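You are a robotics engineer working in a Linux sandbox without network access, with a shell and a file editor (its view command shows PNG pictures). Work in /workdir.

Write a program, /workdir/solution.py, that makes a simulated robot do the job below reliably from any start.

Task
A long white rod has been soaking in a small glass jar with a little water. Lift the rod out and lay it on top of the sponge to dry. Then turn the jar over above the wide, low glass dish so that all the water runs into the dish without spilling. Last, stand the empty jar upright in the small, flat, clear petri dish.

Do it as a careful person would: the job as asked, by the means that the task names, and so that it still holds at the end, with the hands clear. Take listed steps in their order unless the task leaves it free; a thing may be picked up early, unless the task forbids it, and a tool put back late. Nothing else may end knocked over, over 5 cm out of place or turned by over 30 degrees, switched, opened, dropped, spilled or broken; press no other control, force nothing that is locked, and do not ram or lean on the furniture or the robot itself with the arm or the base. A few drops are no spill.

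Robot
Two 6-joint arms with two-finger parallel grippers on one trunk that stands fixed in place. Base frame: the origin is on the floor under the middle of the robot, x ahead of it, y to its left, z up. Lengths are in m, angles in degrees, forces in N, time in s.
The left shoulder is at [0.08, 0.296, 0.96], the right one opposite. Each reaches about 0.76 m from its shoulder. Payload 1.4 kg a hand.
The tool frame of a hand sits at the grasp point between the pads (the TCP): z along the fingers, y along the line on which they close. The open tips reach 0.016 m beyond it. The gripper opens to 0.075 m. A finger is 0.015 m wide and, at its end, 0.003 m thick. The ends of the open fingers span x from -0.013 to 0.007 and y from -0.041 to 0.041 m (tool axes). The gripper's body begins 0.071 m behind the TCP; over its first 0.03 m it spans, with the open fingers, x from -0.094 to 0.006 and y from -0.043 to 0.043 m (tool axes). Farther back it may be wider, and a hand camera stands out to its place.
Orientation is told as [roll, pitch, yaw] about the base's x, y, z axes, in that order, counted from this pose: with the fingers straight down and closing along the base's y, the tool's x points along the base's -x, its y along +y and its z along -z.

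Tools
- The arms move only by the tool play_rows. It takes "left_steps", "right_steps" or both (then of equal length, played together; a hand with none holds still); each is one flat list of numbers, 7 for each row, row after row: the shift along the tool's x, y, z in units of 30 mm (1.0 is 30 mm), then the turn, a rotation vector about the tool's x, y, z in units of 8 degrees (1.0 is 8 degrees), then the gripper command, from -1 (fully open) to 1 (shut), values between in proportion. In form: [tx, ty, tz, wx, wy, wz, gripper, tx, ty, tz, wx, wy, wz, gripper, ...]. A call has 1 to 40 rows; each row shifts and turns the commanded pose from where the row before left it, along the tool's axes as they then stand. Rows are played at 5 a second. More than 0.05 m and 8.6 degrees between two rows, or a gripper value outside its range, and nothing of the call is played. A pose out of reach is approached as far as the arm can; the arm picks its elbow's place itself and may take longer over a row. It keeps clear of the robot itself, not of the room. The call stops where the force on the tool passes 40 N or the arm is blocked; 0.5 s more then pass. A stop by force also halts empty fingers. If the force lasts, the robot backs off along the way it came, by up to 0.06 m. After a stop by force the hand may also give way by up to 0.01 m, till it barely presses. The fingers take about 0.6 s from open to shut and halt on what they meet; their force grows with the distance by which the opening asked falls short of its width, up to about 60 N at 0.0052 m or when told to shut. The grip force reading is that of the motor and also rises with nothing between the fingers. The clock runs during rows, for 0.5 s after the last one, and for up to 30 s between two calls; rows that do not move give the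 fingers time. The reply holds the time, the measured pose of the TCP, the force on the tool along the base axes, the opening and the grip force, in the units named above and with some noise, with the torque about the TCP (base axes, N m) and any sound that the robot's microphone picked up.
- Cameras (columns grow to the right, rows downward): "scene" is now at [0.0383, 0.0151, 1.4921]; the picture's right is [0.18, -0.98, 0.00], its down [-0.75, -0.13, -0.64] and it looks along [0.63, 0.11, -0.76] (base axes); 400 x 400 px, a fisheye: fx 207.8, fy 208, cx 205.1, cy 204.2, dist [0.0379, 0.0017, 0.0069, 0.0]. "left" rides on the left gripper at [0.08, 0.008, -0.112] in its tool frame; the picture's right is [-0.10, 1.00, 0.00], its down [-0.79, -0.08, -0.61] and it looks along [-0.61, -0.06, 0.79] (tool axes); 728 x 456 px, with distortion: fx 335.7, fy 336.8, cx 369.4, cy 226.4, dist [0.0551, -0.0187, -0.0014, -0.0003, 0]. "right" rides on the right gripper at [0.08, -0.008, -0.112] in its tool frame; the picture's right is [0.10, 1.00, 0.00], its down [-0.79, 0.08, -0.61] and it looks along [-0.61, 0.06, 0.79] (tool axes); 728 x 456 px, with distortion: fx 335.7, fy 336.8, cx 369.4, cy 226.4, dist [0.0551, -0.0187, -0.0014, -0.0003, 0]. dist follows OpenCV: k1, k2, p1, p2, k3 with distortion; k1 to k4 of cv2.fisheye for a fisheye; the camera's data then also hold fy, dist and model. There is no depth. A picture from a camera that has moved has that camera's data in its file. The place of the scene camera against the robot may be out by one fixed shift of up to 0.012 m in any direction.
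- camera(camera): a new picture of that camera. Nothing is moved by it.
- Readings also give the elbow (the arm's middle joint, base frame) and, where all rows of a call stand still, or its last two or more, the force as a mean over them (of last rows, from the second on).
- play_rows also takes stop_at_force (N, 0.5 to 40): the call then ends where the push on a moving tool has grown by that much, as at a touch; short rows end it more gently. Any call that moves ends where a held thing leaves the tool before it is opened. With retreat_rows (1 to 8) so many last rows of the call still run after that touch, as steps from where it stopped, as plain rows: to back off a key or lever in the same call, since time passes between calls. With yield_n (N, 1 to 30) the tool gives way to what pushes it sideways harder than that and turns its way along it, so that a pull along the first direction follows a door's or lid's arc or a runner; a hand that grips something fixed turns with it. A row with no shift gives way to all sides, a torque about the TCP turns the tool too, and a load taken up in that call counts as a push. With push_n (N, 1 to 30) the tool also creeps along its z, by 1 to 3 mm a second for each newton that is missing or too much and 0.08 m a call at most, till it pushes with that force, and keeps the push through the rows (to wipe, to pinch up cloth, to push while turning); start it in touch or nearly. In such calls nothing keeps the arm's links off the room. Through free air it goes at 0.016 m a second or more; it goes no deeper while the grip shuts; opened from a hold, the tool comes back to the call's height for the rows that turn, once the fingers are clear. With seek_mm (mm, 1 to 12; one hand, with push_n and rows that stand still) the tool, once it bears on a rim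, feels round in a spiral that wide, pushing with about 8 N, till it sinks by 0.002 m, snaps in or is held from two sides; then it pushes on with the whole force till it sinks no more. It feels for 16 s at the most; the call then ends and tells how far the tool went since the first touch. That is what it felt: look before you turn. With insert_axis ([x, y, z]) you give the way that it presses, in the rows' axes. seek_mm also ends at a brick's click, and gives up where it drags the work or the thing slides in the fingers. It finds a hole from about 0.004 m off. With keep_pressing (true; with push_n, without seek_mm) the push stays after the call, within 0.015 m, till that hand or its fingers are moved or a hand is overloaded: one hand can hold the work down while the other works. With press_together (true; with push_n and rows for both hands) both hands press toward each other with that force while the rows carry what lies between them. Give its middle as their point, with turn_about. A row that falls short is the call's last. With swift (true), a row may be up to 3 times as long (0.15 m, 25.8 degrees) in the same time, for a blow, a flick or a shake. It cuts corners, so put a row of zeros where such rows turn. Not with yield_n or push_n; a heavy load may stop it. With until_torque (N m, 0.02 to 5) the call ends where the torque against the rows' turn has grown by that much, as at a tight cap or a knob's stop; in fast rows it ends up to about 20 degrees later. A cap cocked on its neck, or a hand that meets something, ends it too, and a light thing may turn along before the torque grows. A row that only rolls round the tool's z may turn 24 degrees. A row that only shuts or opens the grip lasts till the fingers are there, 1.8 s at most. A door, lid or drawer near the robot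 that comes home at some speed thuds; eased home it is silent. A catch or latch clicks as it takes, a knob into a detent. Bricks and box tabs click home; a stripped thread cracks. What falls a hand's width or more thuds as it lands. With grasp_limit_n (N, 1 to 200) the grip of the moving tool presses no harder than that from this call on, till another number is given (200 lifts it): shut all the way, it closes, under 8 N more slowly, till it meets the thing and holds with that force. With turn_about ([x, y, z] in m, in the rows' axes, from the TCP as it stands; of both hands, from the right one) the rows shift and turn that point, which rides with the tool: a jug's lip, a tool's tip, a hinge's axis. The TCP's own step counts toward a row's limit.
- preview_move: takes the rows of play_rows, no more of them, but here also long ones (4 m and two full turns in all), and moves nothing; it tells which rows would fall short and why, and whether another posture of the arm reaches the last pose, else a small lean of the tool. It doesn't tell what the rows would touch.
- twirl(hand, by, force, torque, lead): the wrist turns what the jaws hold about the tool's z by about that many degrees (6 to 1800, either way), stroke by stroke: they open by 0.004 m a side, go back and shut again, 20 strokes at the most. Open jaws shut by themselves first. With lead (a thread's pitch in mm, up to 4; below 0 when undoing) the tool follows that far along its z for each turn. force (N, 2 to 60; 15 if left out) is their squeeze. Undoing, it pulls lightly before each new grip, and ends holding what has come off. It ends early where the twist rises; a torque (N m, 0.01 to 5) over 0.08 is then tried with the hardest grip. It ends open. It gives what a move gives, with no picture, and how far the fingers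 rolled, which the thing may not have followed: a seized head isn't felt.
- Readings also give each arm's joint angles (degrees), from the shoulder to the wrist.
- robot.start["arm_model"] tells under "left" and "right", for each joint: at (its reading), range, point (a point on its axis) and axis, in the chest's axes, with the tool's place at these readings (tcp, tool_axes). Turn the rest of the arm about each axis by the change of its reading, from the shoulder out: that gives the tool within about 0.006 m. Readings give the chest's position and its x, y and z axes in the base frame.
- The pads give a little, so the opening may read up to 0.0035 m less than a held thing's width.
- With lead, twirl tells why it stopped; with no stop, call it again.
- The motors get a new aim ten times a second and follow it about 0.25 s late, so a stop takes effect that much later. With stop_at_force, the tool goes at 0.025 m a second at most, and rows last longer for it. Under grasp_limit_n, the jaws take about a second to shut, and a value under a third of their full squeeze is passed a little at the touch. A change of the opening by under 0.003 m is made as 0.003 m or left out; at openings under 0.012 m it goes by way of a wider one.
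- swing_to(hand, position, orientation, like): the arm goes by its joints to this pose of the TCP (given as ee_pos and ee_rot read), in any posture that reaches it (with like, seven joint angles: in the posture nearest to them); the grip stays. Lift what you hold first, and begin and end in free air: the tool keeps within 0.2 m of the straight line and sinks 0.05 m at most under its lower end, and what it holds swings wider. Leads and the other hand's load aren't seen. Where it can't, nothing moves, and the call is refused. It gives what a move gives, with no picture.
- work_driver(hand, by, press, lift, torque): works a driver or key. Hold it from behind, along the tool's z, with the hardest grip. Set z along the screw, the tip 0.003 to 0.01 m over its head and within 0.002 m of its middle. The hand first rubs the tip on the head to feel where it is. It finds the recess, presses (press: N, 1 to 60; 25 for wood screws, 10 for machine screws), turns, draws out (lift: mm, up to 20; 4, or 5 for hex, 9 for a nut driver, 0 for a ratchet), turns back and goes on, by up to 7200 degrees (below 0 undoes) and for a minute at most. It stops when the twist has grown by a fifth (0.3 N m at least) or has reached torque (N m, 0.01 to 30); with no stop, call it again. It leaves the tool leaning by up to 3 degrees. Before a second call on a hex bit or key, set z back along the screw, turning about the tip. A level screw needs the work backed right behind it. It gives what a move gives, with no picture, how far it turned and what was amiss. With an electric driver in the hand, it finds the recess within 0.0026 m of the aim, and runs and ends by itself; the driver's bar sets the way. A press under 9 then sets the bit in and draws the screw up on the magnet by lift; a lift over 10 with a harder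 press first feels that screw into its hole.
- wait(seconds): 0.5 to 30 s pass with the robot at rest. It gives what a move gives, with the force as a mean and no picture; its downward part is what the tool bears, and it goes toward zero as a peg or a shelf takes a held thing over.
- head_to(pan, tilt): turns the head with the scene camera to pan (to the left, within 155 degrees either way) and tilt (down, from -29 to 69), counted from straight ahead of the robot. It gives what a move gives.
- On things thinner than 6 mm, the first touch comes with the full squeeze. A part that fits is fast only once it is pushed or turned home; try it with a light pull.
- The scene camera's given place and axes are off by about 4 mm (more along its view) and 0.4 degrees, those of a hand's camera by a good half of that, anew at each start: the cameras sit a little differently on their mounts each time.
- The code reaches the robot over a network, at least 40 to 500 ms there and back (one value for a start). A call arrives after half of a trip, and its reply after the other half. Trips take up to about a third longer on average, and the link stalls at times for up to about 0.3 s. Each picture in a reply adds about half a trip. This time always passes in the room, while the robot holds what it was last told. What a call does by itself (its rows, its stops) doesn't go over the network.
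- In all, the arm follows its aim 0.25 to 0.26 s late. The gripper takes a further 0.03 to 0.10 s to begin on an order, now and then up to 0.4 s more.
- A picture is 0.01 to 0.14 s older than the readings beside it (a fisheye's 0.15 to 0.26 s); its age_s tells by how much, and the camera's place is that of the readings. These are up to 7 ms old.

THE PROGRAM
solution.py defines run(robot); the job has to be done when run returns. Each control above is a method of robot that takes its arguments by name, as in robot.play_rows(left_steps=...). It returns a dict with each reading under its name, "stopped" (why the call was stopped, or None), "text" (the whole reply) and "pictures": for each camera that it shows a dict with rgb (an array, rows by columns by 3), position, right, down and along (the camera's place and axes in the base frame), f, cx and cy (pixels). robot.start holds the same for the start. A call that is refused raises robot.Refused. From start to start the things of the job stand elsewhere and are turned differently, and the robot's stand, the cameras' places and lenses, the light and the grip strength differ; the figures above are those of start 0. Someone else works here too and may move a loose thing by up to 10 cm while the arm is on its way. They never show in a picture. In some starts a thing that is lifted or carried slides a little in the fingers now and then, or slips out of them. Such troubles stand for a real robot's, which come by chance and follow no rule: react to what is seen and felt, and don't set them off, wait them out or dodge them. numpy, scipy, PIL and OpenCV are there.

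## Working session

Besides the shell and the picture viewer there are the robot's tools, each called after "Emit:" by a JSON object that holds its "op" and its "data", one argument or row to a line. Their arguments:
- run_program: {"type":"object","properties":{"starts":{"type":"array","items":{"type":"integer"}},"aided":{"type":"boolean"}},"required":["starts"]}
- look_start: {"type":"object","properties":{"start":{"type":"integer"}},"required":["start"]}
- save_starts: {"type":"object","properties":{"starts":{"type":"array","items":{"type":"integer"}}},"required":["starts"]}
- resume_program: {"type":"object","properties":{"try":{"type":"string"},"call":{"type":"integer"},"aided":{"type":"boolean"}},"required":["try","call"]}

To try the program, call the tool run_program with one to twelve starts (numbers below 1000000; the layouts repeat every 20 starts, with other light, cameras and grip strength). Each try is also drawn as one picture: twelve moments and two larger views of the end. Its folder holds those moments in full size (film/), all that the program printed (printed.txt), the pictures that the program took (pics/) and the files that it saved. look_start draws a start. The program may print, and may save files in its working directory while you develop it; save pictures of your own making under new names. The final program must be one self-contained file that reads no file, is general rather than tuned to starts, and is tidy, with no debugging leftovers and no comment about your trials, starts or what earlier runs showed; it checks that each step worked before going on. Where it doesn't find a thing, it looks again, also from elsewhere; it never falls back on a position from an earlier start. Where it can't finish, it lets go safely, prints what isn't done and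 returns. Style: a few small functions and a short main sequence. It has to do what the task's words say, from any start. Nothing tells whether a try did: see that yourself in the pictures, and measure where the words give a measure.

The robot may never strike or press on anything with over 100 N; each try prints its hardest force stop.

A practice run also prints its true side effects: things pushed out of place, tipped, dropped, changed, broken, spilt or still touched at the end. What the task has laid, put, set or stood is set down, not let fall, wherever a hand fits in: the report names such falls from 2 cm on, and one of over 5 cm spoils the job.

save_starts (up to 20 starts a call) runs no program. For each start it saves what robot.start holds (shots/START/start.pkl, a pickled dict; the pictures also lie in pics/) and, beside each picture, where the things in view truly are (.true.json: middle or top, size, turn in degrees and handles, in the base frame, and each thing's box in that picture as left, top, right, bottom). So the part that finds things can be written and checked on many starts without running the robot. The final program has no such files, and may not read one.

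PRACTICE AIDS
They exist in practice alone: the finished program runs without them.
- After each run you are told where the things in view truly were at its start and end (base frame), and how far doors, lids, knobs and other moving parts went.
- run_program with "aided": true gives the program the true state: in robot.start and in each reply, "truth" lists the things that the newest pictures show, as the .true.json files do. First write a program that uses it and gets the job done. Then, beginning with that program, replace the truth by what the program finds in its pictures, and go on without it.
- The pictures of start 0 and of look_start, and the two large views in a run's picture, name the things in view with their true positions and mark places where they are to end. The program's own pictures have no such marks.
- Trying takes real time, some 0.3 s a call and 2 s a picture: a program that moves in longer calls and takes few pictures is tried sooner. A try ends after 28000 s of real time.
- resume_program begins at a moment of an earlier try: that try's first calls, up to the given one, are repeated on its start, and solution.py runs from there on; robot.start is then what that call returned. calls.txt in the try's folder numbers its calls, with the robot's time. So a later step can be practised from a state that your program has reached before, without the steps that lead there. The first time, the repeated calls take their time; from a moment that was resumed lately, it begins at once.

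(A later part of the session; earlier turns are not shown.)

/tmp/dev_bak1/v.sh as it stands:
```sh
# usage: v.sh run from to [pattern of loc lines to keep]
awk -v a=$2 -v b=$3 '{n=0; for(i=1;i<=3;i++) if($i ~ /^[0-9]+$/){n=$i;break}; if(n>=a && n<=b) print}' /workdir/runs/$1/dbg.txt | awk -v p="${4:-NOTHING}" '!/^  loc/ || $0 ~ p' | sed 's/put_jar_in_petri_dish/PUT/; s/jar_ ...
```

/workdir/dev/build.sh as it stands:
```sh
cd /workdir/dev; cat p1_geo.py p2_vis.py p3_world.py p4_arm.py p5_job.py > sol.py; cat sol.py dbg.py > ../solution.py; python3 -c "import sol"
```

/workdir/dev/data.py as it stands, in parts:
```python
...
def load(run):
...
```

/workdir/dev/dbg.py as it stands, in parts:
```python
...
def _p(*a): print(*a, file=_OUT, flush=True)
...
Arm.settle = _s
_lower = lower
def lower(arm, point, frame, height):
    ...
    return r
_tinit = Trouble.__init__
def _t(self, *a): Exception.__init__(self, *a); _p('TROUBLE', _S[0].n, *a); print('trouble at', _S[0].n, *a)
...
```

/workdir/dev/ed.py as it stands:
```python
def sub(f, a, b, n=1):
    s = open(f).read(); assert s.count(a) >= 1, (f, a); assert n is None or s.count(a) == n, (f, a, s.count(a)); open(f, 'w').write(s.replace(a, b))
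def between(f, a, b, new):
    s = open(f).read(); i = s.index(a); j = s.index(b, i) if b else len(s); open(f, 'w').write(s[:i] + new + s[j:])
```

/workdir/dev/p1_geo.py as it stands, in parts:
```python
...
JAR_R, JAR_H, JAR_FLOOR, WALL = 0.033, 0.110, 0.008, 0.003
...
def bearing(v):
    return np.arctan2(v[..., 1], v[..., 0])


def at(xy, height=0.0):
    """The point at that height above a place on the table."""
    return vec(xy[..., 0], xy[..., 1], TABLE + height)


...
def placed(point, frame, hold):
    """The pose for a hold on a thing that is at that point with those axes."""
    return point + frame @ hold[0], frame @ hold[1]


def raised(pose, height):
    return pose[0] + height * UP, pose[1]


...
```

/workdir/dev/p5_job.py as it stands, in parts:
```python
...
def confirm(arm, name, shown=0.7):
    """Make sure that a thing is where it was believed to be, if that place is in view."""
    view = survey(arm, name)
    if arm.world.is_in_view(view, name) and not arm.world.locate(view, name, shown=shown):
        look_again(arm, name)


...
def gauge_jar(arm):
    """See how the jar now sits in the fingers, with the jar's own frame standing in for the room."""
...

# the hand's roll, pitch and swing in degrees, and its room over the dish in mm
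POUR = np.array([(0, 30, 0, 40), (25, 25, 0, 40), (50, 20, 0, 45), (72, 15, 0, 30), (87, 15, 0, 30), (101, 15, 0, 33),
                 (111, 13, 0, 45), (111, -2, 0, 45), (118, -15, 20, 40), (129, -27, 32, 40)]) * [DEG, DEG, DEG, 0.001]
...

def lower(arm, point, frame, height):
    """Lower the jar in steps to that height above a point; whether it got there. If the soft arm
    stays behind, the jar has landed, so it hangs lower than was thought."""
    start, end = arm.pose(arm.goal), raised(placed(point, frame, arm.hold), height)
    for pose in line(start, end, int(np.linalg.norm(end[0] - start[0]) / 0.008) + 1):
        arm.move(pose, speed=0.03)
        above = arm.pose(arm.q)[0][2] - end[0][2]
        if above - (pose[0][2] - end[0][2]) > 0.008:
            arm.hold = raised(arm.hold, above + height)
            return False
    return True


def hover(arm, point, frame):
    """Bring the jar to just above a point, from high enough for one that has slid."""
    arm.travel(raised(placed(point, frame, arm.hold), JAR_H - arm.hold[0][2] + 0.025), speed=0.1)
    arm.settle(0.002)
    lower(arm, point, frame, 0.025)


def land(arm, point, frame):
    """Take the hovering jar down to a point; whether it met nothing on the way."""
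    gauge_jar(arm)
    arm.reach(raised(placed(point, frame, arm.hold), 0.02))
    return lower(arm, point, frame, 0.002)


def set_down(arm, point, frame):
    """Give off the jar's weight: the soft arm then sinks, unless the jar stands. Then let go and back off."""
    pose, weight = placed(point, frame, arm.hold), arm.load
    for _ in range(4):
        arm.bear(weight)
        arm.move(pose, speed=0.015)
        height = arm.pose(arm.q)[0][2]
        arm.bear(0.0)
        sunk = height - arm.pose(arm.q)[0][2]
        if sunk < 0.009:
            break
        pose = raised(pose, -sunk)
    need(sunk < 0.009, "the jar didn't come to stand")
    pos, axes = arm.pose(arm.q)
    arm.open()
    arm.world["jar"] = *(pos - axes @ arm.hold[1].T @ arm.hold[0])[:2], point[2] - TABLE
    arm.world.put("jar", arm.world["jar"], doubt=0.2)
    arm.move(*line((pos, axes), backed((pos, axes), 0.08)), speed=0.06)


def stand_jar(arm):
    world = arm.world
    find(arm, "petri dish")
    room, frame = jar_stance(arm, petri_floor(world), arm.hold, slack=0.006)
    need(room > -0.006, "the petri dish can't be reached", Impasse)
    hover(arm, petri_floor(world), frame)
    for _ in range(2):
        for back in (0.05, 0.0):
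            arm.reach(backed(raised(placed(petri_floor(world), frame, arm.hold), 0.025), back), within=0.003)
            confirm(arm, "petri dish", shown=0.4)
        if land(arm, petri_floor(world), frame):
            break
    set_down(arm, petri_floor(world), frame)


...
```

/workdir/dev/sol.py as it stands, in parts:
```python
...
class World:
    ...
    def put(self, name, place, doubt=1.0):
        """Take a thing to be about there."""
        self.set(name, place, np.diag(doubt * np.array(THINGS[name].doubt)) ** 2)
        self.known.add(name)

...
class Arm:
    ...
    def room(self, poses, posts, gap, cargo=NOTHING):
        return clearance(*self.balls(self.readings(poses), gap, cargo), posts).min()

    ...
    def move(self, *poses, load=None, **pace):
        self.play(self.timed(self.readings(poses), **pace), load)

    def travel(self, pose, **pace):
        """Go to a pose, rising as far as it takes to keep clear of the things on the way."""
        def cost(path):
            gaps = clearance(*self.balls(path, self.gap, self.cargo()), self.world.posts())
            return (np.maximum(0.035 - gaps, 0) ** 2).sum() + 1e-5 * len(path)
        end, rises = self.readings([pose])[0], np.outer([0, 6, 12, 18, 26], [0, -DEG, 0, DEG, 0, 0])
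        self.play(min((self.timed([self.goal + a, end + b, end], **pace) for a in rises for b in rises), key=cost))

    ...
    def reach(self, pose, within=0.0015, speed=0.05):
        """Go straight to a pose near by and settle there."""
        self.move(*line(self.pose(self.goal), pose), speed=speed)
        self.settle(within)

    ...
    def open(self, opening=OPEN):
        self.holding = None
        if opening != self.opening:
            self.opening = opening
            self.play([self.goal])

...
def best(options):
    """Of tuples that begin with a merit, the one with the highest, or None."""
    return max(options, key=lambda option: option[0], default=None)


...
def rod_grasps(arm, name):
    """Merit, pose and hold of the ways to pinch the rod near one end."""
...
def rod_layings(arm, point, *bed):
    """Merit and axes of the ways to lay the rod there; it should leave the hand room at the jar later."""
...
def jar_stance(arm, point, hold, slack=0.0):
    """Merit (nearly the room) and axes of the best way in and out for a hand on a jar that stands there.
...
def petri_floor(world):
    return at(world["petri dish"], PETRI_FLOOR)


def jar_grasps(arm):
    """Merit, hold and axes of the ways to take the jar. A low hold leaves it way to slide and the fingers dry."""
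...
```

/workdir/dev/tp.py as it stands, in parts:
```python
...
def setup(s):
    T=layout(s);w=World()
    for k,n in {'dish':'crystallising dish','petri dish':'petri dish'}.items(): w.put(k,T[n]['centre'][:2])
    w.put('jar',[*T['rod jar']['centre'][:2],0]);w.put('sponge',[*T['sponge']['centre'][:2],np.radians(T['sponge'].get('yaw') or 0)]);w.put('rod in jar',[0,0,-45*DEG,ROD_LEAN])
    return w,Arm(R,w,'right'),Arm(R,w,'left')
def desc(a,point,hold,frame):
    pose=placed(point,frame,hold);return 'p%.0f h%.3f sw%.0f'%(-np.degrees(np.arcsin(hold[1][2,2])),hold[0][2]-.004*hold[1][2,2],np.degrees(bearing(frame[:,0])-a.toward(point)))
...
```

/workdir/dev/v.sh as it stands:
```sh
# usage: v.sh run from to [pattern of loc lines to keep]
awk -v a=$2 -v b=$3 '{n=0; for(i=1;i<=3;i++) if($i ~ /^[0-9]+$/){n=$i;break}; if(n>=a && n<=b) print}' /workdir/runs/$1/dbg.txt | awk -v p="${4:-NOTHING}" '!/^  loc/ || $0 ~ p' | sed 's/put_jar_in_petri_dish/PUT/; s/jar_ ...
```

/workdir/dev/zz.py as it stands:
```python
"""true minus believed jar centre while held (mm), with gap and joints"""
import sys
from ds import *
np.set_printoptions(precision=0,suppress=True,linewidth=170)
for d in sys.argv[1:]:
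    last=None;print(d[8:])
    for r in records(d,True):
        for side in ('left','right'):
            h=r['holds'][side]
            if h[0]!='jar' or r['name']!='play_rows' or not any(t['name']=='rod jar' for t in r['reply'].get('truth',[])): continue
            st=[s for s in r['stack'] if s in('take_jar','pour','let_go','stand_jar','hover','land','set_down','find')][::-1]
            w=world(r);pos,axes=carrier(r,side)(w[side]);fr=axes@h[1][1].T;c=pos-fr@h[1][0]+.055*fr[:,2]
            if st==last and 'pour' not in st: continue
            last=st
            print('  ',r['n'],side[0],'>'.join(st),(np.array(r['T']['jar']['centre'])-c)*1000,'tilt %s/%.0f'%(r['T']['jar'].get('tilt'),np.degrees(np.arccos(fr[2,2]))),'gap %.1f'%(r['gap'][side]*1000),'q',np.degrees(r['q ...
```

```bash
cd /workdir/dev; python3 zz.py ../runs/037_start2 ../runs/037_start3 ../runs/037_start22 ../runs/037_start23 | grep -v " pour" | cut -c1-150
```

```text
037_start2
   67 r take_jar [-8. -4. -4.] tilt 0/1 gap 62.4 q [52. 53. 19.  0. -2.] e 1.0
   77 r let_go>hover [-9. -3. -4.] tilt 1/0 gap 62.3 q [56. 29. 40.  0. -2.] e 1.0
   85 r let_go>land [-8. -3. -3.] tilt 1/1 gap 62.3 q [52. 49. 23.  0. -2.] e 1.0
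   91 r let_go>set_down [-8. -4. -2.] tilt 0/0 gap 62.3 q [52. 53. 20.  0. -1.] e 1.0
   128 r take_jar [-8. -5. -3.] tilt 0/1 gap 62.4 q [61. 42.  4. -0. -2.] e 1.6
   130 r stand_jar>find [-8.  1.  1.] tilt 31/33 gap 62.4 q [29. 43. 69.  0. -1.] e 1.6
   133 r stand_jar>hover [ -1.  -8. -11.] tilt 3/0 gap 62.4 q [ 63.  27.  22. -29.   9.] e 0.5
   137 r stand_jar [ -1.  -6. -11.] tilt 2/1 gap 62.4 q [ 49.  53.  10. -32.  10.] e 0.5
   144 r stand_jar>land [ -7.  -2. -18.] tilt 0/1 gap 62.3 q [ 64.  26.  27. -29.  12.] e 0.5
   150 r stand_jar [-4. -4.  3.] tilt 3/2 gap 62.3 q [ 55.  34.  30. -30.  13.] e 0.5
   156 r stand_jar>land [-6. -2.  2.] tilt 1/0 gap 62.3 q [ 62.  27.  28. -29.  12.] e 0.5
   163 r stand_jar>set_down [-7. -3.  2.] tilt 1/0 gap 62.3 q [ 63.  27.  26. -29.  12.] e 0.5
037_start3
   67 l take_jar [-4. -3. -4.] tilt 0/0 gap 65.1 q [54. 48. 17.  1. -1.] e 4.2
   78 l let_go>hover [-8.  1. -7.] tilt 1/1 gap 65.1 q [58. 26. 36.  1. -2.] e 4.2
   90 l let_go>land [-5.  1. -2.] tilt 1/1 gap 65.1 q [55. 40. 24.  1. -1.] e 4.2
   97 l let_go>set_down [-4.  0. -2.] tilt 0/0 gap 65.1 q [55. 47. 18.  1. -1.] e 4.2
   130 r take_jar [-2. -2. -3.] tilt 0/1 gap 62.6 q [58. 41. 15.  1.  1.] e -0.1
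   132 r stand_jar>find [-6.  0. -1.] tilt 29/29 gap 62.6 q [ 5. 74. 65.  1.  1.] e -0.1
   135 r stand_jar>hover [-3. -1. -2.] tilt 1/0 gap 62.6 q [26. 86.  3.  1.  1.] e -0.3
   139 r stand_jar [-3. -1. -3.] tilt 0/0 gap 62.6 q [16. 99.  0.  1.  1.] e -0.3
   144 r stand_jar>land [-4. -1. -2.] tilt 0/0 gap 62.6 q [27. 90. -1.  1.  1.] e -0.3
   148 r stand_jar>set_down [-4. -1. -2.] tilt 0/1 gap 62.6 q [28. 93. -6.  1.  1.] e -0.3
037_start22
   67 r take_jar [-2. -0. -4.] tilt 0/0 gap 62.4 q [50. 55. 19. -0. -1.] e 1.2
   77 r let_go>hover [ -1.   0. -20.] tilt 7/0 gap 62.2 q [54. 32. 38. -1. -1.] e 1.2
   85 r let_go>land [ -3.  -2. -11.] tilt 1/0 gap 62.2 q [59. 29. 42. -0. -1.] e 1.2
   89 r let_go>set_down [-3. -1.  0.] tilt 1/0 gap 62.2 q [60. 28. 42. -0. -1.] e 1.2
   110 r take_jar [-3. -1. -3.] tilt 0/0 gap 62.4 q [41. 73. -1. -1. -0.] e 1.3
   112 r stand_jar>find [-4.  3. -1.] tilt 27/27 gap 62.4 q [29. 42. 69. -1. -0.] e 1.3
   115 r stand_jar>hover [ -2.  -0. -11.] tilt 2/0 gap 62.4 q [60. 27. 27. -1. -1.] e 0.8
   119 r stand_jar [ -1.   0. -15.] tilt 2/1 gap 62.4 q [44. 58. 12. -1. -1.] e 0.8
   128 r stand_jar>land [ -3.  -1. -15.] tilt 1/0 gap 62.4 q [62. 28. 27. -1. -1.] e 0.8
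   132 r stand_jar [-2. -1. -0.] tilt 1/1 gap 62.4 q [49. 43. 25. -1. -1.] e 0.8
   140 r stand_jar>land [-3. -2. -0.] tilt 1/0 gap 62.4 q [61. 28. 29. -1. -1.] e 0.8
   144 r stand_jar>set_down [-3. -3. -0.] tilt 1/0 gap 62.4 q [62. 29. 26. -1. -1.] e 0.8
037_start23
   70 l take_jar [-4.  1. -4.] tilt 0/0 gap 65.1 q [55. 47. 18. -0. -1.] e 4.1
   80 l let_go>hover [-9.  6.  2.] tilt 1/1 gap 65.0 q [59. 26. 36. -0. -1.] e 4.1
   90 l let_go>land [-4.  3. -2.] tilt 1/1 gap 65.0 q [55. 43. 22. -0. -1.] e 4.1
   95 l let_go>set_down [-4.  3. -2.] tilt 0/1 gap 65.0 q [55. 48. 16.  0. -1.] e 4.1
   128 r take_jar [-5. -1. -3.] tilt 0/1 gap 62.5 q [59. 41. 14. -0.  1.] e 0.3
   130 r stand_jar>find [-7.  1.  1.] tilt 29/29 gap 62.5 q [ 6. 73. 65. -0.  1.] e 0.3
   133 r stand_jar>hover [-5.  1. -3.] tilt 1/0 gap 62.5 q [27. 85.  3. -0.  1.] e -0.3
   137 r stand_jar [-5.  1. -4.] tilt 1/0 gap 62.5 q [17. 99. -1. -0.  1.] e -0.3
   142 r stand_jar>land [-7. -0. -3.] tilt 1/0 gap 62.5 q [28. 90. -2. -0.  1.] e -0.3
   146 r stand_jar>set_down [-6. -1. -2.] tilt 1/0 gap 62.5 q [29. 92. -5. -0.  1.] e -0.3
```

```bash
cd /workdir/dev; cat gt6.py ds.py pv.py; python3 - <<'E'
import pickle, cv2, numpy as np
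ims=[]
for d,ns in (('037_start2',(132,143,155)),('037_start22',(114,127,139))):
    s,L=pickle.load(open('/workdir/runs/%s/log.pkl'%d,'rb'))
    row=[]
    for r in L:
        if r['n'] in ns:
            print(d,r['n'],r['name'],list(r['reply'].get('pictures',{})))
            p=r['reply'].get('pictures',{})
            if 'right' in p: row.append(cv2.resize(p['right']['rgb'],None,fx=.7,fy=.7,interpolation=cv2.INTER_AREA))
    while len(row)<3: row.append(row[-1]*0)
    ims.append(np.hstack(row))
cv2.imwrite('/tmp/a.png',np.vstack(ims)[...,::-1])
E
```

```text
import sys
from ds import *
np.set_printoptions(precision=1,suppress=True,linewidth=170)
def gauge(r,hold):
    v=view(r);o=partial(held_jar_outline,hold[0][2]);v.carrier=partial(nudged,placed(at(np.zeros(2)),np.eye(3),hold))
    mean,cov=np.zeros(8),np.diag([0.002,0.002,0.003,0.7*DEG,3*DEG,0.1*DEG,1e-5,1e-5])**2
    g,s=search(v,o,mean,cov,shown=1.0);s0=v.match(o,mean[None],1.5,1.0)[0]
    return s,s0,nudged(hold,refine(v,o,g,mean,cov)[0][:6])
def base_err(h,t):
    b=-h[0]@h[1];return (t[0]+t[1]@b)*1000
for d in sys.argv[1:]:
    for r in records(d):
        if 'gauge_jar' not in r['stack']: continue
        if 'take_jar' in r['stack']: t=r['holds'][r['cam']][1]
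        row=''
        for p in (0,7,-7):
            s,s0,h=gauge(r,nudged(t,np.array([0,0,0,0,p*DEG,0])))
            row+=' | %.2f %+.2f %s'%(s,s-s0,base_err(h,t).round().astype(int))
        print(d[8:].replace('_start','.'),r['n'],r['cam'][0],'T' if 'take_jar' in r['stack'] else 'S',row,flush=True)
"""records: one per picture of the logged runs (new program)"""
import pickle,glob,re,numpy as np,sol
from sol import *
NM={'sponge':'sponge','jar':'rod jar','dish':'crystallising dish','petri dish':'petri dish','rod':'white stirring rod'}
def qof(r,side):
    axes=Rotation.from_euler("xyz",r[side+"_ee_rot"],degrees=True).as_matrix()@FINGERS_DOWN
    return joints(side,np.array(r[side+"_ee_pos"]),axes)
def records(d,every=False):
    st,L=pickle.load(open(d+'/log.pkl','rb'))
    q={};gap={};T={}
    def note(r):
        for side in ('left','right'):
            if side+'_ee_pos' in r: q[side]=qof(r,side);gap[side]=r[side+'_finger_gap']
        for t in r.get('truth',[]):
            for k,n in NM.items():
                if t['name']==n: T[k]=t
    note(st);home=dict(q)
    for i,e in enumerate(L):
        note(e['reply'])
        if e['name']=='camera' or every:
            c=e['args'].get('camera'); nxt=L[min(i+1,len(L)-1)]
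            yield dict(home=home,run=d,n=e['n'],name=e['name'],cam=c,pic=e['reply']['pictures'][c] if c else None,q=q.get(c),qs=dict(q),gap=dict(gap),stack=e['stack'],mean=e['mean'],cov=e['cov'],mean2=nxt['mean'],cov2=nxt['cov'],known=e['known'],known2=nxt['known'],holds=e['holds'],holds2=nxt['holds'],T=dict(T),reply=e['reply'])
def world(r,after=False):
    w=World();assert len(r['mean'])>=36;w.mean[:]=r['mean2' if after else 'mean'][:36];w.cov[:]=r['cov2' if after else 'cov'][:36,:36];w.known=set(r['known2' if after else 'known']);return w
def draw(v,outline,g,im=None,col=(255,0,0),scale=1):
    im=np.ascontiguousarray(v.lens['rgb'] if im is None else im).copy()
    if im.shape[0]==v.lens['rgb'].shape[0] and scale>1: im=cv2.resize(im,None,fx=scale,fy=scale,interpolation=cv2.INTER_CUBIC)
    for u in v.trace(outline,g[None])[0][0]:
        if np.isfinite(u).all() and abs(u).max()<1e4: cv2.circle(im,(int(round((u[0]+.5)*scale-.5)),int(round((u[1]+.5)*scale-.5))),1,col,-1)
    return im
def up(v,im): return im if v.name=='scene' else im[::-1,::-1]

def carrier(r,side=None):
    side=side or r['cam'];q=r['qs'][side];h=r['home'][side]
    def f(e):
        p,a=tool_pose(side,q+e);return p+tool_pose(side,h)[0]-tool_pose(side,h+e)[0],a
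    return f
def view(r):
    if r['cam']=='scene': return View('scene',r['pic'],partial(nudged,(np.array(r['pic']['position']),np.eye(3))))
    return View(r['cam'],r['pic'],carrier(r))
"""pv.py run thing n...: crops of pictures with the believed outline after the look"""
import sys
from ds import *
from mont import mont
d='../runs/'+sys.argv[1];name=sys.argv[2];ns=list(map(int,sys.argv[3:]));ims=[];lab=[]
for r in records(d):
    if r['n'] in ns:
        v=view(r);w=world(r,True);g=w.belief(v,name)[1];o=THINGS[name][0]
        u=v.trace(o,g[None])[0][0];c=np.clip(u.mean(0),[160,130],[r['pic']['rgb'].shape[1]-160,r['pic']['rgb'].shape[0]-130]).astype(int)
        im=draw(v,o,g)[c[1]-130:c[1]+130,c[0]-160:c[0]+160];ims.append(up(v,im));lab.append(str(r['n']))
mont(ims,'/tmp/a.png',4,lab)
037_start2 132 camera ['right']
037_start2 143 camera ['right']
037_start2 155 camera ['right']
037_start22 114 camera ['right']
037_start22 127 camera ['right']
037_start22 139 camera ['right']
```

View /tmp/a.png

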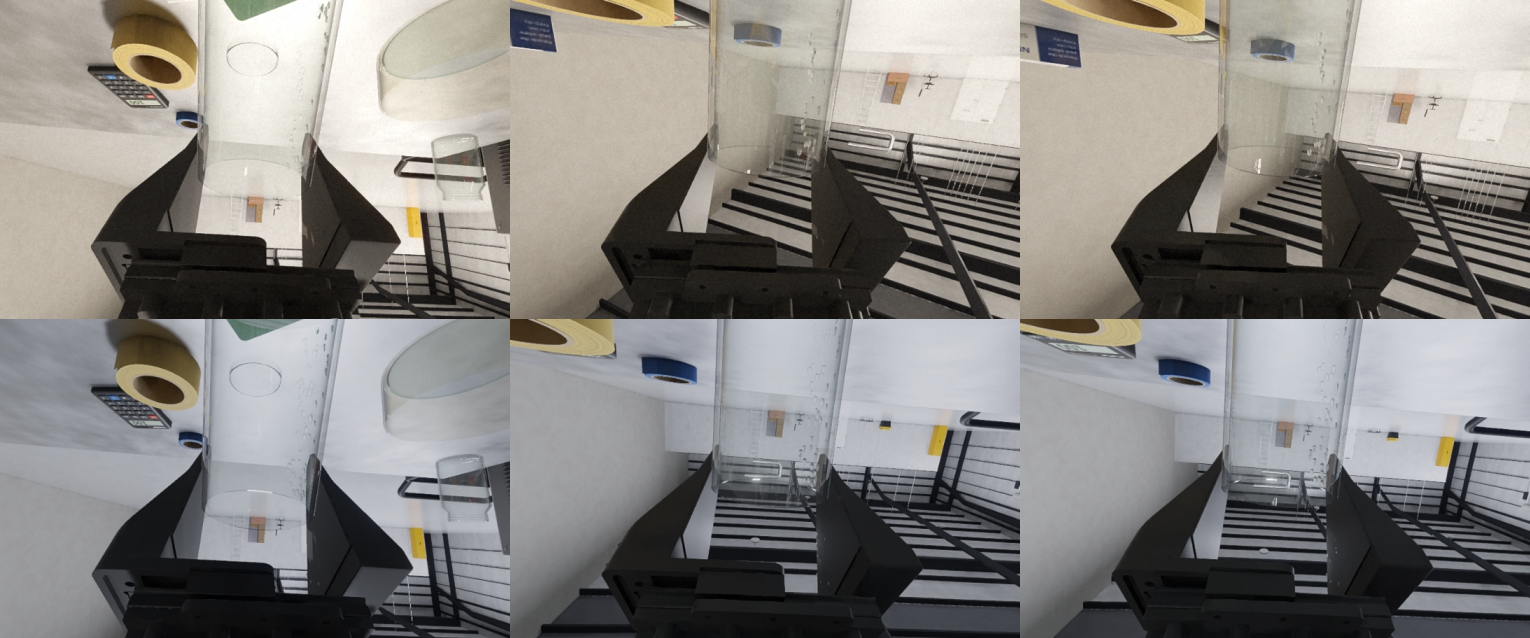

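```bash
cd /workdir/runs; for d in 037_* 031_* 030_*; do [ -f $d/dbg.txt ] && { echo -n "$d: "; awk '/^==/{st=$NF} /loc.*(right|left) petri/ && st ~ /stand_jar$/ {printf "%s %s %s %s %s| ", $2,$6,$7,$(NF-1),$NF} /gauge/ {h=$0; sub(/.*hold/,"",h); sub(/roll.*/,"",h)} END{print " HOLD" h}' $d/dbg.txt; }; done | cut -c1-220
```

```text
037_start17: 94 OK [0.44] [1. 4.]| 96 OK [0.84] [1. 4.]|  HOLD [ 2.9 -0.4 64.8] pitch 27.2 
037_start2:  HOLD [  2.9   1.2 115.2] pitch 23.2 
037_start22:  HOLD [  3.7  -0.4 103.4] pitch 28.2 
037_start23:  HOLD [ 2.3 -0.  88.3] pitch 25.4 
037_start26: 106 OK [0.56] [-1. -4.]| 108 OK [0.57] [-1. -4.]|  HOLD [ 5.2  1.5 64.4] pitch 39.6 
037_start3:  HOLD [ 2.1 -0.5 94.3] pitch 25.0 
031_start10: 86 OK [0.71] 3. -6.]| 88 OK [0.67] 3. -6.]|  HOLD [ 2.2  1.1 67.7] pitch 35.8 
031_start17: 121 OK [0.75] [-1. 2.]|  HOLD [ 4.3 -1.5 65.8] pitch 29.7 
031_start2:  HOLD [ 1.8  1.6 62.1] pitch 36.7 
031_start3: 202 OK [0.97] 2. -2.]| 204 OK [0.97] 2. -2.]|  HOLD [ 2.9 -0.2 67.5] pitch 36.0 
031_start5: 88 OK [0.62] [2. 2.]| 90 OK [0.7] [2. 2.]|  HOLD [-0.2 -0.4 57. ] pitch 42.9 
031_start8: 88 OK [0.36] [1. 1.]| 90 -- [0.33] [1. 1.]|  HOLD [ 3.6  1.6 68.3] pitch 37.6 
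030_start10: 82 OK [0.92] [10. -2.]| 86 OK [0.98] [10. -2.]|  HOLD [ 3.   1.5 64.1] pitch 34.0 
030_start17: 104 OK [0.76] 4. -8.]| 106 OK [0.76] 4. -8.]|  HOLD [ 1.5 -1.5 75.7] pitch 30.5 
030_start2: 190 -- [-0.0] 2. -2.]| 196 -- [-0.0] 2. -2.]|  HOLD [ 4.2  2.1 91.3] pitch 30.6 
030_start3: 130 -- [-0.0] [-2. 3.]| 137 -- [-0.0] [-2. 3.]|  HOLD [ 3.2  1.1 97.3] pitch 25.2 
030_start5: 93 OK [0.9] [-13. 3.]| 96 OK [0.84] [-13. 3.]|  HOLD [ 5.9 -0.5 75.1] pitch 41.1 
030_start8: 94 OK [0.57] [-6. -3.]| 96 OK [0.6] [-6. -3.]| 264 OK [0.51] [-7. -2.]| 266 OK [0.46] [-7. -2.]| 308 OK [0.56] [-6. -4.]| 310 OK [0.61] [-6. -4.]|  HOLD [ 3.5  0.7 54.4] pitch 34.9 
```

```bash
cd /workdir/dev; cat tp.py; cat lay.py | head -30
```

```text
import time,sys
from sol import *
from lay import layout
np.set_printoptions(precision=3,suppress=True,linewidth=170)
class R: start={s+k:v for s,y in (('right',-.3),('left',.3)) for k,v in (('_ee_rot',[0,0,0]),('_ee_pos',[.3,y,.9]),('_finger_gap',.07))}
def setup(s):
    T=layout(s);w=World()
    for k,n in {'dish':'crystallising dish','petri dish':'petri dish'}.items(): w.put(k,T[n]['centre'][:2])
    w.put('jar',[*T['rod jar']['centre'][:2],0]);w.put('sponge',[*T['sponge']['centre'][:2],np.radians(T['sponge'].get('yaw') or 0)]);w.put('rod in jar',[0,0,-45*DEG,ROD_LEAN])
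    return w,Arm(R,w,'right'),Arm(R,w,'left')
def desc(a,point,hold,frame):
    pose=placed(point,frame,hold);return 'p%.0f h%.3f sw%.0f'%(-np.degrees(np.arcsin(hold[1][2,2])),hold[0][2]-.004*hold[1][2,2],np.degrees(bearing(frame[:,0])-a.toward(point)))
if __name__=='__main__':
  for s in map(int,sys.argv[1:]) if sys.argv[1:] else range(20):
    t=time.time();w,a,l=setup(s)
    g=best(rod_grasps(a,'rod in jar'));row='%d rod %s'%(s,np.degrees(a.readings([g[1]])[0]).round().astype(int))
    a.holding,a.hold='rod',g[2];w.known.discard('rod in jar');top=at(w['sponge'],.036)
    m,fr=best(rod_layings(a,top,'sponge'));row+=' lay m%.1f az%.0f %s'%(m,np.degrees(bearing(fr[:,0])),np.degrees(a.readings([placed(top,fr,a.hold)])[0]).round().astype(int))
    a.holding=None;w.put('rod on sponge',[0,0,0,0,bearing(fr[:,0])])
    for arm,full in ((a,True),(l,True),(a,False)):
        w.jar_is_full=full;p=best(jar_grasps(arm))
        if not p: row+=' | %s none'%arm.side;continue
        here=jar_stance(arm,at(w['jar']),p[1]);there=jar_stance(arm,petri_floor(w),p[1])
        row+=' | %s %s here %.0f there %.0f'%(arm.side,desc(arm,at(w['jar']),p[1],p[2]),here[0]*1e3,there[0]*1e3)
        if full: path=pour_path(arm,p[1]);row+=' n%d'%len(path)
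        if there[0]>.005:break
    print(row,'%.0fs'%(time.time()-t))
import json,glob,numpy as np
def layout(s):
    T={}
    for f in glob.glob('../shots/%d/pics/*.true.json'%s):
        d=json.load(open(f)); d=d if isinstance(d,list) else d.get('things',d)
        for t in d: T[t['name']]=t
    return T
if __name__=='__main__':
  R=np.array([.06,-.3]);L=np.array([.06,.3])
  for s in range(20):
    T=layout(s);c={k:np.array(T[n]['centre'][:2]) for k,n in dict(j='rod jar',d='crystallising dish',p='petri dish',s='sponge').items() if n in T}
    n=np.linalg.norm
    u=(c['j']-R)/n(c['j']-R);v=np.array([-u[1],u[0]]);d=c['s']-c['j']
    print(s,' '.join('%s(%.2f,%.2f) R%.3f L%.3f'%(k,*c[k],n(c[k]-R),n(c[k]-L)) for k in 'jdp'),'| sp rel jar %.3f %.3f'%(d@u,d@v),'| jd %.3f jp %.3f sp %.3f sd %.3f'%(n(c['j']-c['d']),n(c['j']-c['p']),n(c['s']-c['p']),n(c['s']-c['d'])))
```

```bash
cd /workdir/dev; cat > tp2.py <<'E'
from tp import *
for s in range(20):
    w,a,l=setup(s)
    g=best(rod_grasps(a,'rod in jar'));a.holding,a.hold='rod',g[2];w.known.discard('rod in jar');top=at(w['sponge'],.036)
    m,fr=best(rod_layings(a,top,'sponge'));a.holding=None;w.put('rod on sponge',[0,0,0,0,bearing(fr[:,0])])
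    row='%d'%s
    for arm,full in ((a,True),(l,True),(a,False)):
        w.jar_is_full=full;p=best(jar_grasps(arm))
        if not p: continue
        there=jar_stance(arm,petri_floor(w),p[1],slack=.002)
        row+=' | %s %s there %.0f'%(arm.side[0],desc(arm,at(w['jar']),p[1],p[2]),there[0]*1e3)
        if there[0]>.002:
            f=there[1];pt=petri_floor(w)-.055*f[:,0]
            posts=[x for x in w.posts('jar','petri dish')[1:]]
            row+=' jar-back lateral gap %.0f'%(min(np.hypot(*(pt[:2]-x[:2]))-x[2]-JAR_R for x in posts)*1e3)
            row+=' hand %.0f'%(arm.room([raised(placed(pt,f,p[1]),.045)],w.posts('jar'),.066)*1e3)
            break
    print(row,flush=True)
E
python3 tp2.py
```

```text
0 | r p40 h0.065 sw0 there 16 jar-back lateral gap 13 hand 76
1 | r p34 h0.065 sw-0 there 16 jar-back lateral gap 83 hand 87
2 | r p40 h0.065 sw-0 there -1000 | l p37 h0.075 sw5 there -1000 | r p26 h0.090 sw-15 there 7 jar-back lateral gap 10 hand 60
3 | l p34 h0.065 sw0 there -1000 | r p28 h0.090 sw5 there 16 jar-back lateral gap 55 hand 96
4 | r p34 h0.065 sw-0 there 16 jar-back lateral gap 106 hand 87
5 | r p40 h0.065 sw-0 there 16 jar-back lateral gap -12 hand 66
6 | r p37 h0.065 sw0 there 16 jar-back lateral gap 103 hand 87
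7 | r p40 h0.065 sw-0 there 16 jar-back lateral gap 21 hand 77
8 | r p37 h0.070 sw0 there 16 jar-back lateral gap 57 hand 85
9 | r p38 h0.065 sw-0 there 16 jar-back lateral gap 95 hand 86
10 | r p34 h0.065 sw-0 there 16 jar-back lateral gap 66 hand 87
11 | r p34 h0.065 sw-0 there 16 jar-back lateral gap 152 hand 87
12 | r p40 h0.065 sw5 there 16 jar-back lateral gap 79 hand 86
13 | r p38 h0.065 sw0 there 16 jar-back lateral gap 19 hand 61
14 | r p34 h0.065 sw-0 there 16 jar-back lateral gap 122 hand 87
15 | r p34 h0.065 sw0 there 16 jar-back lateral gap 109 hand 87
16 | r p38 h0.065 sw0 there 16 jar-back lateral gap 96 hand 86
17 | r p33 h0.075 sw0 there 16 jar-back lateral gap 80 hand 93
18 | r p34 h0.065 sw-0 there 16 jar-back lateral gap 101 hand 87
19 | r p37 h0.065 sw0 there 16 jar-back lateral gap 66 hand 87
```

```bash
cd /workdir/dev; cp -r /workdir/dev/p?_*.py /workdir/dev/dbg.py /tmp/dev_bak2/ 2>/dev/null; python3 - <<'E'
from ed import *
f='p5_job.py'
between(f,'def lower(arm','def set_down(arm','''def hover(arm, point, frame):
    """Bring the jar above a point, coming from high enough for one that has slid."""
    pose = placed(point, frame, arm.hold)
    arm.travel(raised(pose, HOVER + 0.025), speed=0.1)
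    arm.reach(raised(pose, HOVER), within=0.003)


def land(arm, point, frame):
    """Lower the hovering jar in steps to a point; whether it met nothing on the way. If the soft arm
    stays behind, the jar has landed, so it hangs lower than was thought."""
    gauge_jar(arm)
    pose = placed(point, frame, arm.hold)
    arm.reach(raised(pose, HOVER - 0.008))
    for height in np.linspace(HOVER - 0.015, 0.002, 5):
        arm.move(raised(pose, height), speed=0.03)
        above = arm.pose(arm.q)[0][2] - pose[0][2]
        if above > height + 0.008:
            arm.hold = raised(arm.hold, above)
            return False
    return True


''')
between(f,'''    hover(arm, petri_floor(world), frame)
    for _ in range(2):''','''    set_down(arm, petri_floor(world), frame)''','''    for _ in range(2):
        hover(arm, petri_floor(world) - 0.05 * frame[:, 0], frame)
        confirm(arm, "petri dish", shown=0.4)
        if land(arm, petri_floor(world), frame):
            break
        arm.reach(raised(placed(petri_floor(world), frame, arm.hold), 0.025))
''')
sub(f,'''POUR = np.array''','''POUR = np.array''')
sub(f,'''# the hand's roll, pitch and swing''','''HOVER = 0.045  # high enough for a jar that has slid in the fingers to clear the petri dish
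# the hand's roll, pitch and swing''')
f='dbg.py'
between(f,'_lower = lower','_tinit =','''_land = land
def land(arm, point, frame):
    n = len(_LOG); z = []; mv = arm.move
    def m(*poses, **k):
        mv(*poses, **k); z.append(((arm.pose(arm.q)[0] - poses[-1][0]) @ frame * 1000).round(1).tolist())
    arm.move = m
    try: r = _land(arm, point, frame)
    finally: del arm.move
    _p('  lower', n, r, z[1:], 'hold z %.1f' % (arm.hold[0][2] * 1000))
    return r
''')
sub(f,"'_g', ","'_g', 'm', ")
E
sh build.sh
```

```text
(no output)
```

Emit:
{"op": "run_program", "data": {
  "starts": [2,22,0,1,4,5,6,7],
  "aided": true
}}

```text
start 2: the program ran to its end; ended at 402 s after 139 calls; force stops 0; side effects: none; picture: runs/038_start2/film.png
truly, at the start (base frame, m): white stirring rod middle [0.651, -0.029, 0.98], turned -45.0 degrees; sponge middle [0.583, -0.146, 0.896]; rod jar middle [0.636, -0.014, 0.935], turned -45.0 degrees; crystallising dish middle [0.583, 0.156, 0.922], turned -42.0 degrees; petri dish middle [0.728, -0.108, 0.887], turned 132.0 degrees; lab wipes box middle [0.545, 0.468, 1.051], turned -56.0 degrees; masking tape roll middle [0.771, -0.255, 0.904], turned -45.0 degrees
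truly, at the end (base frame, m): white stirring rod middle [0.589, -0.152, 0.916], turned 31.0 degrees; sponge middle [0.584, -0.147, 0.896]; rod jar middle [0.729, -0.115, 0.939], turned -52.0 degrees; crystallising dish middle [0.583, 0.156, 0.922], turned -42.0 degrees; petri dish middle [0.732, -0.109, 0.887], turned 131.0 degrees; lab wipes box middle [0.545, 0.468, 1.051], turned -56.0 degrees

start 22: the program ran to its end; ended at 510 s after 180 calls; force stops 0; side effects: none; picture: runs/038_start22/film.png
truly, at the start (base frame, m): white stirring rod middle [0.651, -0.029, 0.98], turned -45.0 degrees; sponge middle [0.583, -0.146, 0.896]; rod jar middle [0.636, -0.014, 0.935], turned -45.0 degrees; crystallising dish middle [0.583, 0.156, 0.922], turned -42.0 degrees; petri dish middle [0.728, -0.108, 0.887], turned 132.0 degrees; lab wipes box middle [0.545, 0.468, 1.051], turned -56.0 degrees; masking tape roll middle [0.771, -0.255, 0.904], turned -45.0 degrees
truly, at the end (base frame, m): white stirring rod middle [0.583, -0.154, 0.916], turned 28.0 degrees; sponge middle [0.583, -0.146, 0.896]; rod jar middle [0.695, 0.033, 0.935], turned -47.0 degrees; crystallising dish middle [0.583, 0.156, 0.922], turned -42.0 degrees; petri dish middle [0.728, -0.108, 0.887], turned 132.0 degrees; lab wipes box middle [0.545, 0.468, 1.051], turned -56.0 degrees
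trouble at 103 the jar has moved
trouble at 112 the jar can't be taken to its next place
trouble at 122 the jar can't be taken to its next place
trouble at 132 the jar can't be taken to its next place
trouble at 142 the jar can't be taken to its next place
trouble at 152 the jar can't be taken to its next place
trouble at 162 the jar can't be taken to its next place
trouble at 172 the jar can't be taken to its next place
trouble at 179 the jar can't be taken to its next place
Not done: stand the jar in the petri dish; see that the rod still lies on the sponge (the jar can't be taken to its next place).

start 0: the program ran to its end; ended at 250 s after 95 calls; force stops 0; side effects: none; picture: runs/038_start0/film.png
truly, at the start (base frame, m): white stirring rod middle [0.616, -0.064, 0.98], turned -45.0 degrees; sponge middle [0.492, -0.116, 0.896]; rod jar middle [0.601, -0.049, 0.935], turned -45.0 degrees; crystallising dish middle [0.506, 0.144, 0.922], turned 50.0 degrees; petri dish middle [0.618, -0.192, 0.887], turned 109.0 degrees; lab wipes box middle [0.51, 0.433, 1.051], turned -56.0 degrees; masking tape roll middle [0.736, -0.29, 0.904], turned -45.0 degrees
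truly, at the end (base frame, m): white stirring rod middle [0.49, -0.111, 0.916], turned -169.0 degrees; sponge middle [0.492, -0.116, 0.896]; rod jar middle [0.615, -0.194, 0.939], turned -60.0 degrees; crystallising dish middle [0.506, 0.144, 0.922], turned 50.0 degrees; petri dish middle [0.618, -0.193, 0.887], turned 109.0 degrees; lab wipes box middle [0.51, 0.433, 1.051], turned -56.0 degrees

start 1: the program ran to its end; ended at 282 s after 102 calls; force stops 0; side effects: none; picture: runs/038_start1/film.png
truly, at the start (base frame, m): white stirring rod middle [0.651, -0.029, 0.98], turned -45.0 degrees; sponge middle [0.513, 0.01, 0.896]; rod jar middle [0.636, -0.014, 0.935], turned -45.0 degrees; crystallising dish middle [0.59, 0.185, 0.922], turned -127.0 degrees; petri dish middle [0.652, -0.175, 0.887], turned -57.0 degrees; lab wipes box middle [0.545, 0.468, 1.051], turned -56.0 degrees; masking tape roll middle [0.771, -0.255, 0.904], turned -45.0 degrees
truly, at the end (base frame, m): white stirring rod middle [0.514, 0.013, 0.916], turned -149.0 degrees; sponge middle [0.513, 0.01, 0.896]; rod jar middle [0.651, -0.174, 0.939], turned -59.0 degrees; crystallising dish middle [0.59, 0.185, 0.922], turned -127.0 degrees; petri dish middle [0.652, -0.175, 0.887], turned -57.0 degrees; lab wipes box middle [0.545, 0.468, 1.051], turned -56.0 degrees

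start 4: the program ran to its end; ended at 284 s after 100 calls; force stops 0; side effects: none; picture: runs/038_start4/film.png
truly, at the start (base frame, m): white stirring rod middle [0.651, -0.029, 0.98], turned -45.0 degrees; sponge middle [0.501, 0.001, 0.896]; rod jar middle [0.636, -0.014, 0.935], turned -45.0 degrees; crystallising dish middle [0.596, 0.185, 0.922], turned 30.0 degrees; petri dish middle [0.553, -0.177, 0.887], turned 48.0 degrees; lab wipes box middle [0.545, 0.468, 1.051], turned -56.0 degrees; masking tape roll middle [0.771, -0.255, 0.904], turned -45.0 degrees
truly, at the end (base frame, m): white stirring rod middle [0.501, -0.002, 0.916], turned 49.0 degrees; sponge middle [0.501, 0.001, 0.896]; rod jar middle [0.551, -0.178, 0.939], turned -57.0 degrees; crystallising dish middle [0.596, 0.185, 0.922], turned 30.0 degrees; petri dish middle [0.553, -0.177, 0.887], turned 48.0 degrees; lab wipes box middle [0.545, 0.468, 1.051], turned -56.0 degrees

start 5: the program ran to its end; ended at 282 s after 106 calls; force stops 0; side effects: none; picture: runs/038_start5/film.png
truly, at the start (base frame, m): white stirring rod middle [0.651, -0.029, 0.98], turned -45.0 degrees; sponge middle [0.515, -0.084, 0.896]; rod jar middle [0.636, -0.014, 0.935], turned -45.0 degrees; crystallising dish middle [0.602, 0.195, 0.922], turned -37.0 degrees; petri dish middle [0.632, -0.16, 0.887], turned -132.0 degrees; lab wipes box middle [0.545, 0.468, 1.051], turned -56.0 degrees; masking tape roll middle [0.771, -0.255, 0.904], turned -45.0 degrees
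truly, at the end (base frame, m): white stirring rod middle [0.515, -0.079, 0.916], turned -170.0 degrees; sponge middle [0.515, -0.084, 0.896]; rod jar middle [0.629, -0.159, 0.939], turned -58.0 degrees; crystallising dish middle [0.602, 0.195, 0.922], turned -37.0 degrees; petri dish middle [0.633, -0.16, 0.887], turned -132.0 degrees; lab wipes box middle [0.545, 0.468, 1.051], turned -56.0 degrees

start 6: the program ran to its end; ended at 322 s after 104 calls; force stops 0; side effects: none; picture: runs/038_start6/film.png
truly, at the start (base frame, m): white stirring rod middle [0.651, -0.099, 0.98], turned -45.0 degrees; sponge middle [0.503, -0.075, 0.896]; rod jar middle [0.636, -0.085, 0.935], turned -45.0 degrees; crystallising dish middle [0.562, 0.109, 0.922], turned -45.0 degrees; petri dish middle [0.549, -0.258, 0.887], turned 30.0 degrees; lab wipes box middle [0.545, 0.398, 1.051], turned -56.0 degrees; masking tape roll middle [0.771, -0.326, 0.904], turned -45.0 degrees; grey spray bottle middle [0.607, 0.573, 1.035], turned -55.0 degrees
truly, at the end (base frame, m): white stirring rod middle [0.505, -0.078, 0.916], turned 50.0 degrees; sponge middle [0.503, -0.075, 0.896]; rod jar middle [0.545, -0.26, 0.939], turned -61.0 degrees; crystallising dish middle [0.562, 0.109, 0.922], turned -45.0 degrees; petri dish middle [0.544, -0.259, 0.887], turned 31.0 degrees; lab wipes box middle [0.545, 0.398, 1.051], turned -56.0 degrees; grey spray bottle middle [0.607, 0.573, 1.035], turned -55.0 degrees
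truly, parts that move: grey spray bottle trigger turns from 0 (shut) to 20 (open) degrees: -0 at the start, -0 to -0 on the way, -0 at the end

start 7: the program ran to its end; ended at 304 s after 103 calls; force stops 0; side effects: none; picture: runs/038_start7/film.png
truly, at the start (base frame, m): white stirring rod middle [0.651, -0.029, 0.98], turned -45.0 degrees; sponge middle [0.532, -0.124, 0.896]; rod jar middle [0.636, -0.014, 0.935], turned -45.0 degrees; crystallising dish middle [0.562, 0.18, 0.922], turned -45.0 degrees; petri dish middle [0.674, -0.172, 0.887], turned 118.0 degrees; lab wipes box middle [0.545, 0.468, 1.051], turned -56.0 degrees; masking tape roll middle [0.771, -0.255, 0.904], turned -45.0 degrees
truly, at the end (base frame, m): white stirring rod middle [0.531, -0.122, 0.916], turned -169.0 degrees; sponge middle [0.532, -0.124, 0.896]; rod jar middle [0.67, -0.176, 0.939], turned -60.0 degrees; crystallising dish middle [0.562, 0.18, 0.922], turned -45.0 degrees; petri dish middle [0.672, -0.173, 0.887], turned 118.0 degrees; lab wipes box middle [0.545, 0.468, 1.051], turned -56.0 degrees
```

```bash
cd /workdir/dev; sh v.sh 038_start22 74 125 " jar " | cut -c1-130; cd ../runs; for d in 038_*; do echo $d $(grep -E "^  lower" $d/dbg.txt | cut -c1-220); done
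```

```text
 ~ 74 rod jar [0.548, 0.101, 1.042] tilt 7
== 75 217.9 empty_jar>let_go>hover
 ~ 75 rod jar [0.636, -0.014, 0.988] tilt 2
 ~ 76 rod jar [0.636, -0.015, 0.955] tilt 2
 ~ 77 rod jar [0.635, -0.015, 0.964] tilt 2
 settle 76 1 left [-0.6 -0.2 0.5] q [26. 51. 43. 30. -0. -1.]
== 78 228.3 empty_jar>let_go>land>land
 gauge 78 [0.69] None hold [ 3.5 -0.5 68.5] pitch 37.9 roll -0.0 jar at [ 0.639 -0.014 0.975] tilt 2.2
 ~ 79 rod jar [0.636, -0.016, 0.971] tilt 1
 ~ 80 rod jar [0.635, -0.016, 0.964] tilt 0
 settle 79 1 left [-0.1 -0.4 2.4] q [26. 56. 33. 38. -0. -1.]
 ~ 81 rod jar [0.635, -0.017, 0.948] tilt 1
 ~ 82 rod jar [0.635, -0.016, 0.946] tilt 0
 ~ 83 rod jar [0.636, -0.016, 0.935] tilt 0
 ~ 84 rod jar [0.64, -0.015, 0.935] tilt 1
 ~ 85 rod jar [0.638, -0.016, 0.935] tilt 1
 lower 77 False [[-0.5, -0.4, -6.6], [-0.8, -0.4, -2.0], [0.1, -0.7, -5.3], [3.7, -0.8, 1.7], [1.6, -0.6, 8.3]] hold z 78.8
== 86 246.2 empty_jar>let_go>set_down
 ~ 86 rod jar [0.636, -0.016, 0.94] tilt 0
 ~ 87 rod jar [0.635, -0.017, 0.935] tilt 1
== 90 257.0 IS_IN>find>spot><genexpr>
 loc 91 scene jar OK [0.7, 0.7] [ 0.637 -0.016 0. ] [2. 1.]
 loc 92 right jar OK [0.69] [ 0.637 -0.016 0. ] [2. 1.]
 loc 94 scene jar OK [0.7, 0.7] [ 0.637 -0.016 0. ] [2. 1.]
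 loc 95 right jar OK [0.65, 0.65] [ 0.637 -0.017 0. ] [2. 0.]
== 96 268.0 PUT>take_jar>find>spot><genexpr>
 loc 97 scene jar OK [0.71, 0.71] [ 0.637 -0.017 0. ] [2. 0.]
 loc 98 right jar OK [0.65, 0.65] [ 0.637 -0.017 0. ] [2. 0.]
== 99 274.7 PUT>take_jar
 ~ 99 rod jar [0.695, 0.033, 0.935] tilt 0
 settle 99 0 left [-0.3 -2.3 3.1] q [29. 22. 95. -3. -7. 2.]
 loc 100 right jar -- [0.06] [ 0.637 -0.017 0. ] [-58. -50.]
== 101 284.3 PUT>take_jar>look_again>find>spot><genexpr>
 loc 102 scene jar JUMP [0.31, 0.64] [0.697 0.035 0. ] [2. 2.]
 loc 103 right jar OK [0.74, 0.74] [0.699 0.034 0. ] [4. 1.]
TROUBLE 103 the jar has moved
== 104 289.0 IS_IN>find>spot><genexpr>
 loc 105 scene jar OK [0.63, 0.63] [0.699 0.034 0. ] [4. 1.]
 loc 106 right jar OK [0.74] [0.698 0.034 0. ] [3. 1.]
 loc 108 scene jar OK [0.67, 0.67] [0.698 0.034 0. ] [3. 1.]
 loc 109 right jar OK [0.74, 0.75] [0.698 0.034 0. ] [3. 1.]
== 110 303.9 PUT>take_jar>find>spot><genexpr>
 loc 111 scene jar OK [0.68, 0.67] [0.698 0.034 0. ] [3. 1.]
 loc 112 right jar OK [0.73, 0.74] [0.698 0.034 0. ] [3. 1.]
TROUBLE 112 the jar can't be taken to its next place
== 113 310.8 park
== 114 320.4 IS_IN>find>spot><genexpr>
 loc 115 scene jar -- [0.1, 0.42] [0.698 0.034 0. ] [3. 1.]
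 loc 116 left jar OK [0.65] [0.698 0.034 0. ] [3. 1.]
 loc 118 scene jar OK [0.66, 0.67] [0.698 0.034 0. ] [3. 1.]
 loc 119 left jar OK [0.58, 0.58] [0.697 0.035 0. ] [2. 2.]
== 120 332.9 PUT>take_jar>find>spot><genexpr>
 loc 121 scene jar OK [0.71, 0.71] [0.697 0.035 0. ] [2. 2.]
 loc 122 left jar OK [0.58, 0.58] [0.697 0.035 0. ] [2. 2.]
TROUBLE 122 the jar can't be taken to its next place
== 123 339.6 park
== 124 349.5 IS_IN>find>spot><genexpr>
 loc 125 scene jar OK [0.62, 0.62] [0.697 0.035 0. ] [2. 2.]
038_start0 lower 74 True [[-0.3, -0.4, 1.9], [-0.3, -0.7, 3.3], [1.0, -0.1, 2.8], [-0.6, -0.4, 3.6], [0.7, 0.0, 4.8]] hold z 62.4
038_start1 lower 80 True [[0.1, 1.2, 1.8], [-0.6, 1.0, 1.1], [-0.1, 1.0, 4.8], [0.5, 0.5, 3.2], [0.3, 1.0, 1.3]] hold z 63.6
038_start2 lower 75 True [[0.0, -0.3, -5.5], [-0.0, -0.5, -9.2], [-0.5, 0.6, 0.1], [0.7, 0.2, -6.5], [-0.5, -0.2, 0.4]] hold z 63.4 lower 116 True [[-2.6, -0.0, 6.2], [-0.5, -0.3, 5.1], [0.4, 0.2, -7.3], [-0.1, 0.3, 1.5], [2.3, -0.1, 4.2]] hold z 88.4
038_start22 lower 77 False [[-0.5, -0.4, -6.6], [-0.8, -0.4, -2.0], [0.1, -0.7, -5.3], [3.7, -0.8, 1.7], [1.6, -0.6, 8.3]] hold z 78.8
038_start4 lower 78 True [[1.3, -0.1, 3.7], [2.0, -0.1, 3.6], [1.1, -0.4, 2.7], [0.8, 0.0, 3.3], [1.5, 0.2, 2.0]] hold z 67.2
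038_start5 lower 84 True [[0.2, 1.3, 0.6], [0.3, 1.4, -1.3], [0.4, 1.0, -0.7], [1.5, 1.4, 1.9], [0.6, 1.4, 0.8]] hold z 67.5
038_start6 lower 78 True [[1.3, -0.5, 1.9], [1.7, -0.2, 4.2], [0.6, 0.1, 4.9], [1.6, -0.4, 4.0], [1.7, -0.6, 3.1]] hold z 71.0
038_start7 lower 78 True [[-0.4, -0.1, -7.0], [-0.2, -0.7, -7.1], [-0.1, -1.4, -7.6], [0.6, -1.3, -5.9], [1.9, -0.9, -4.0]] hold z 67.2
```

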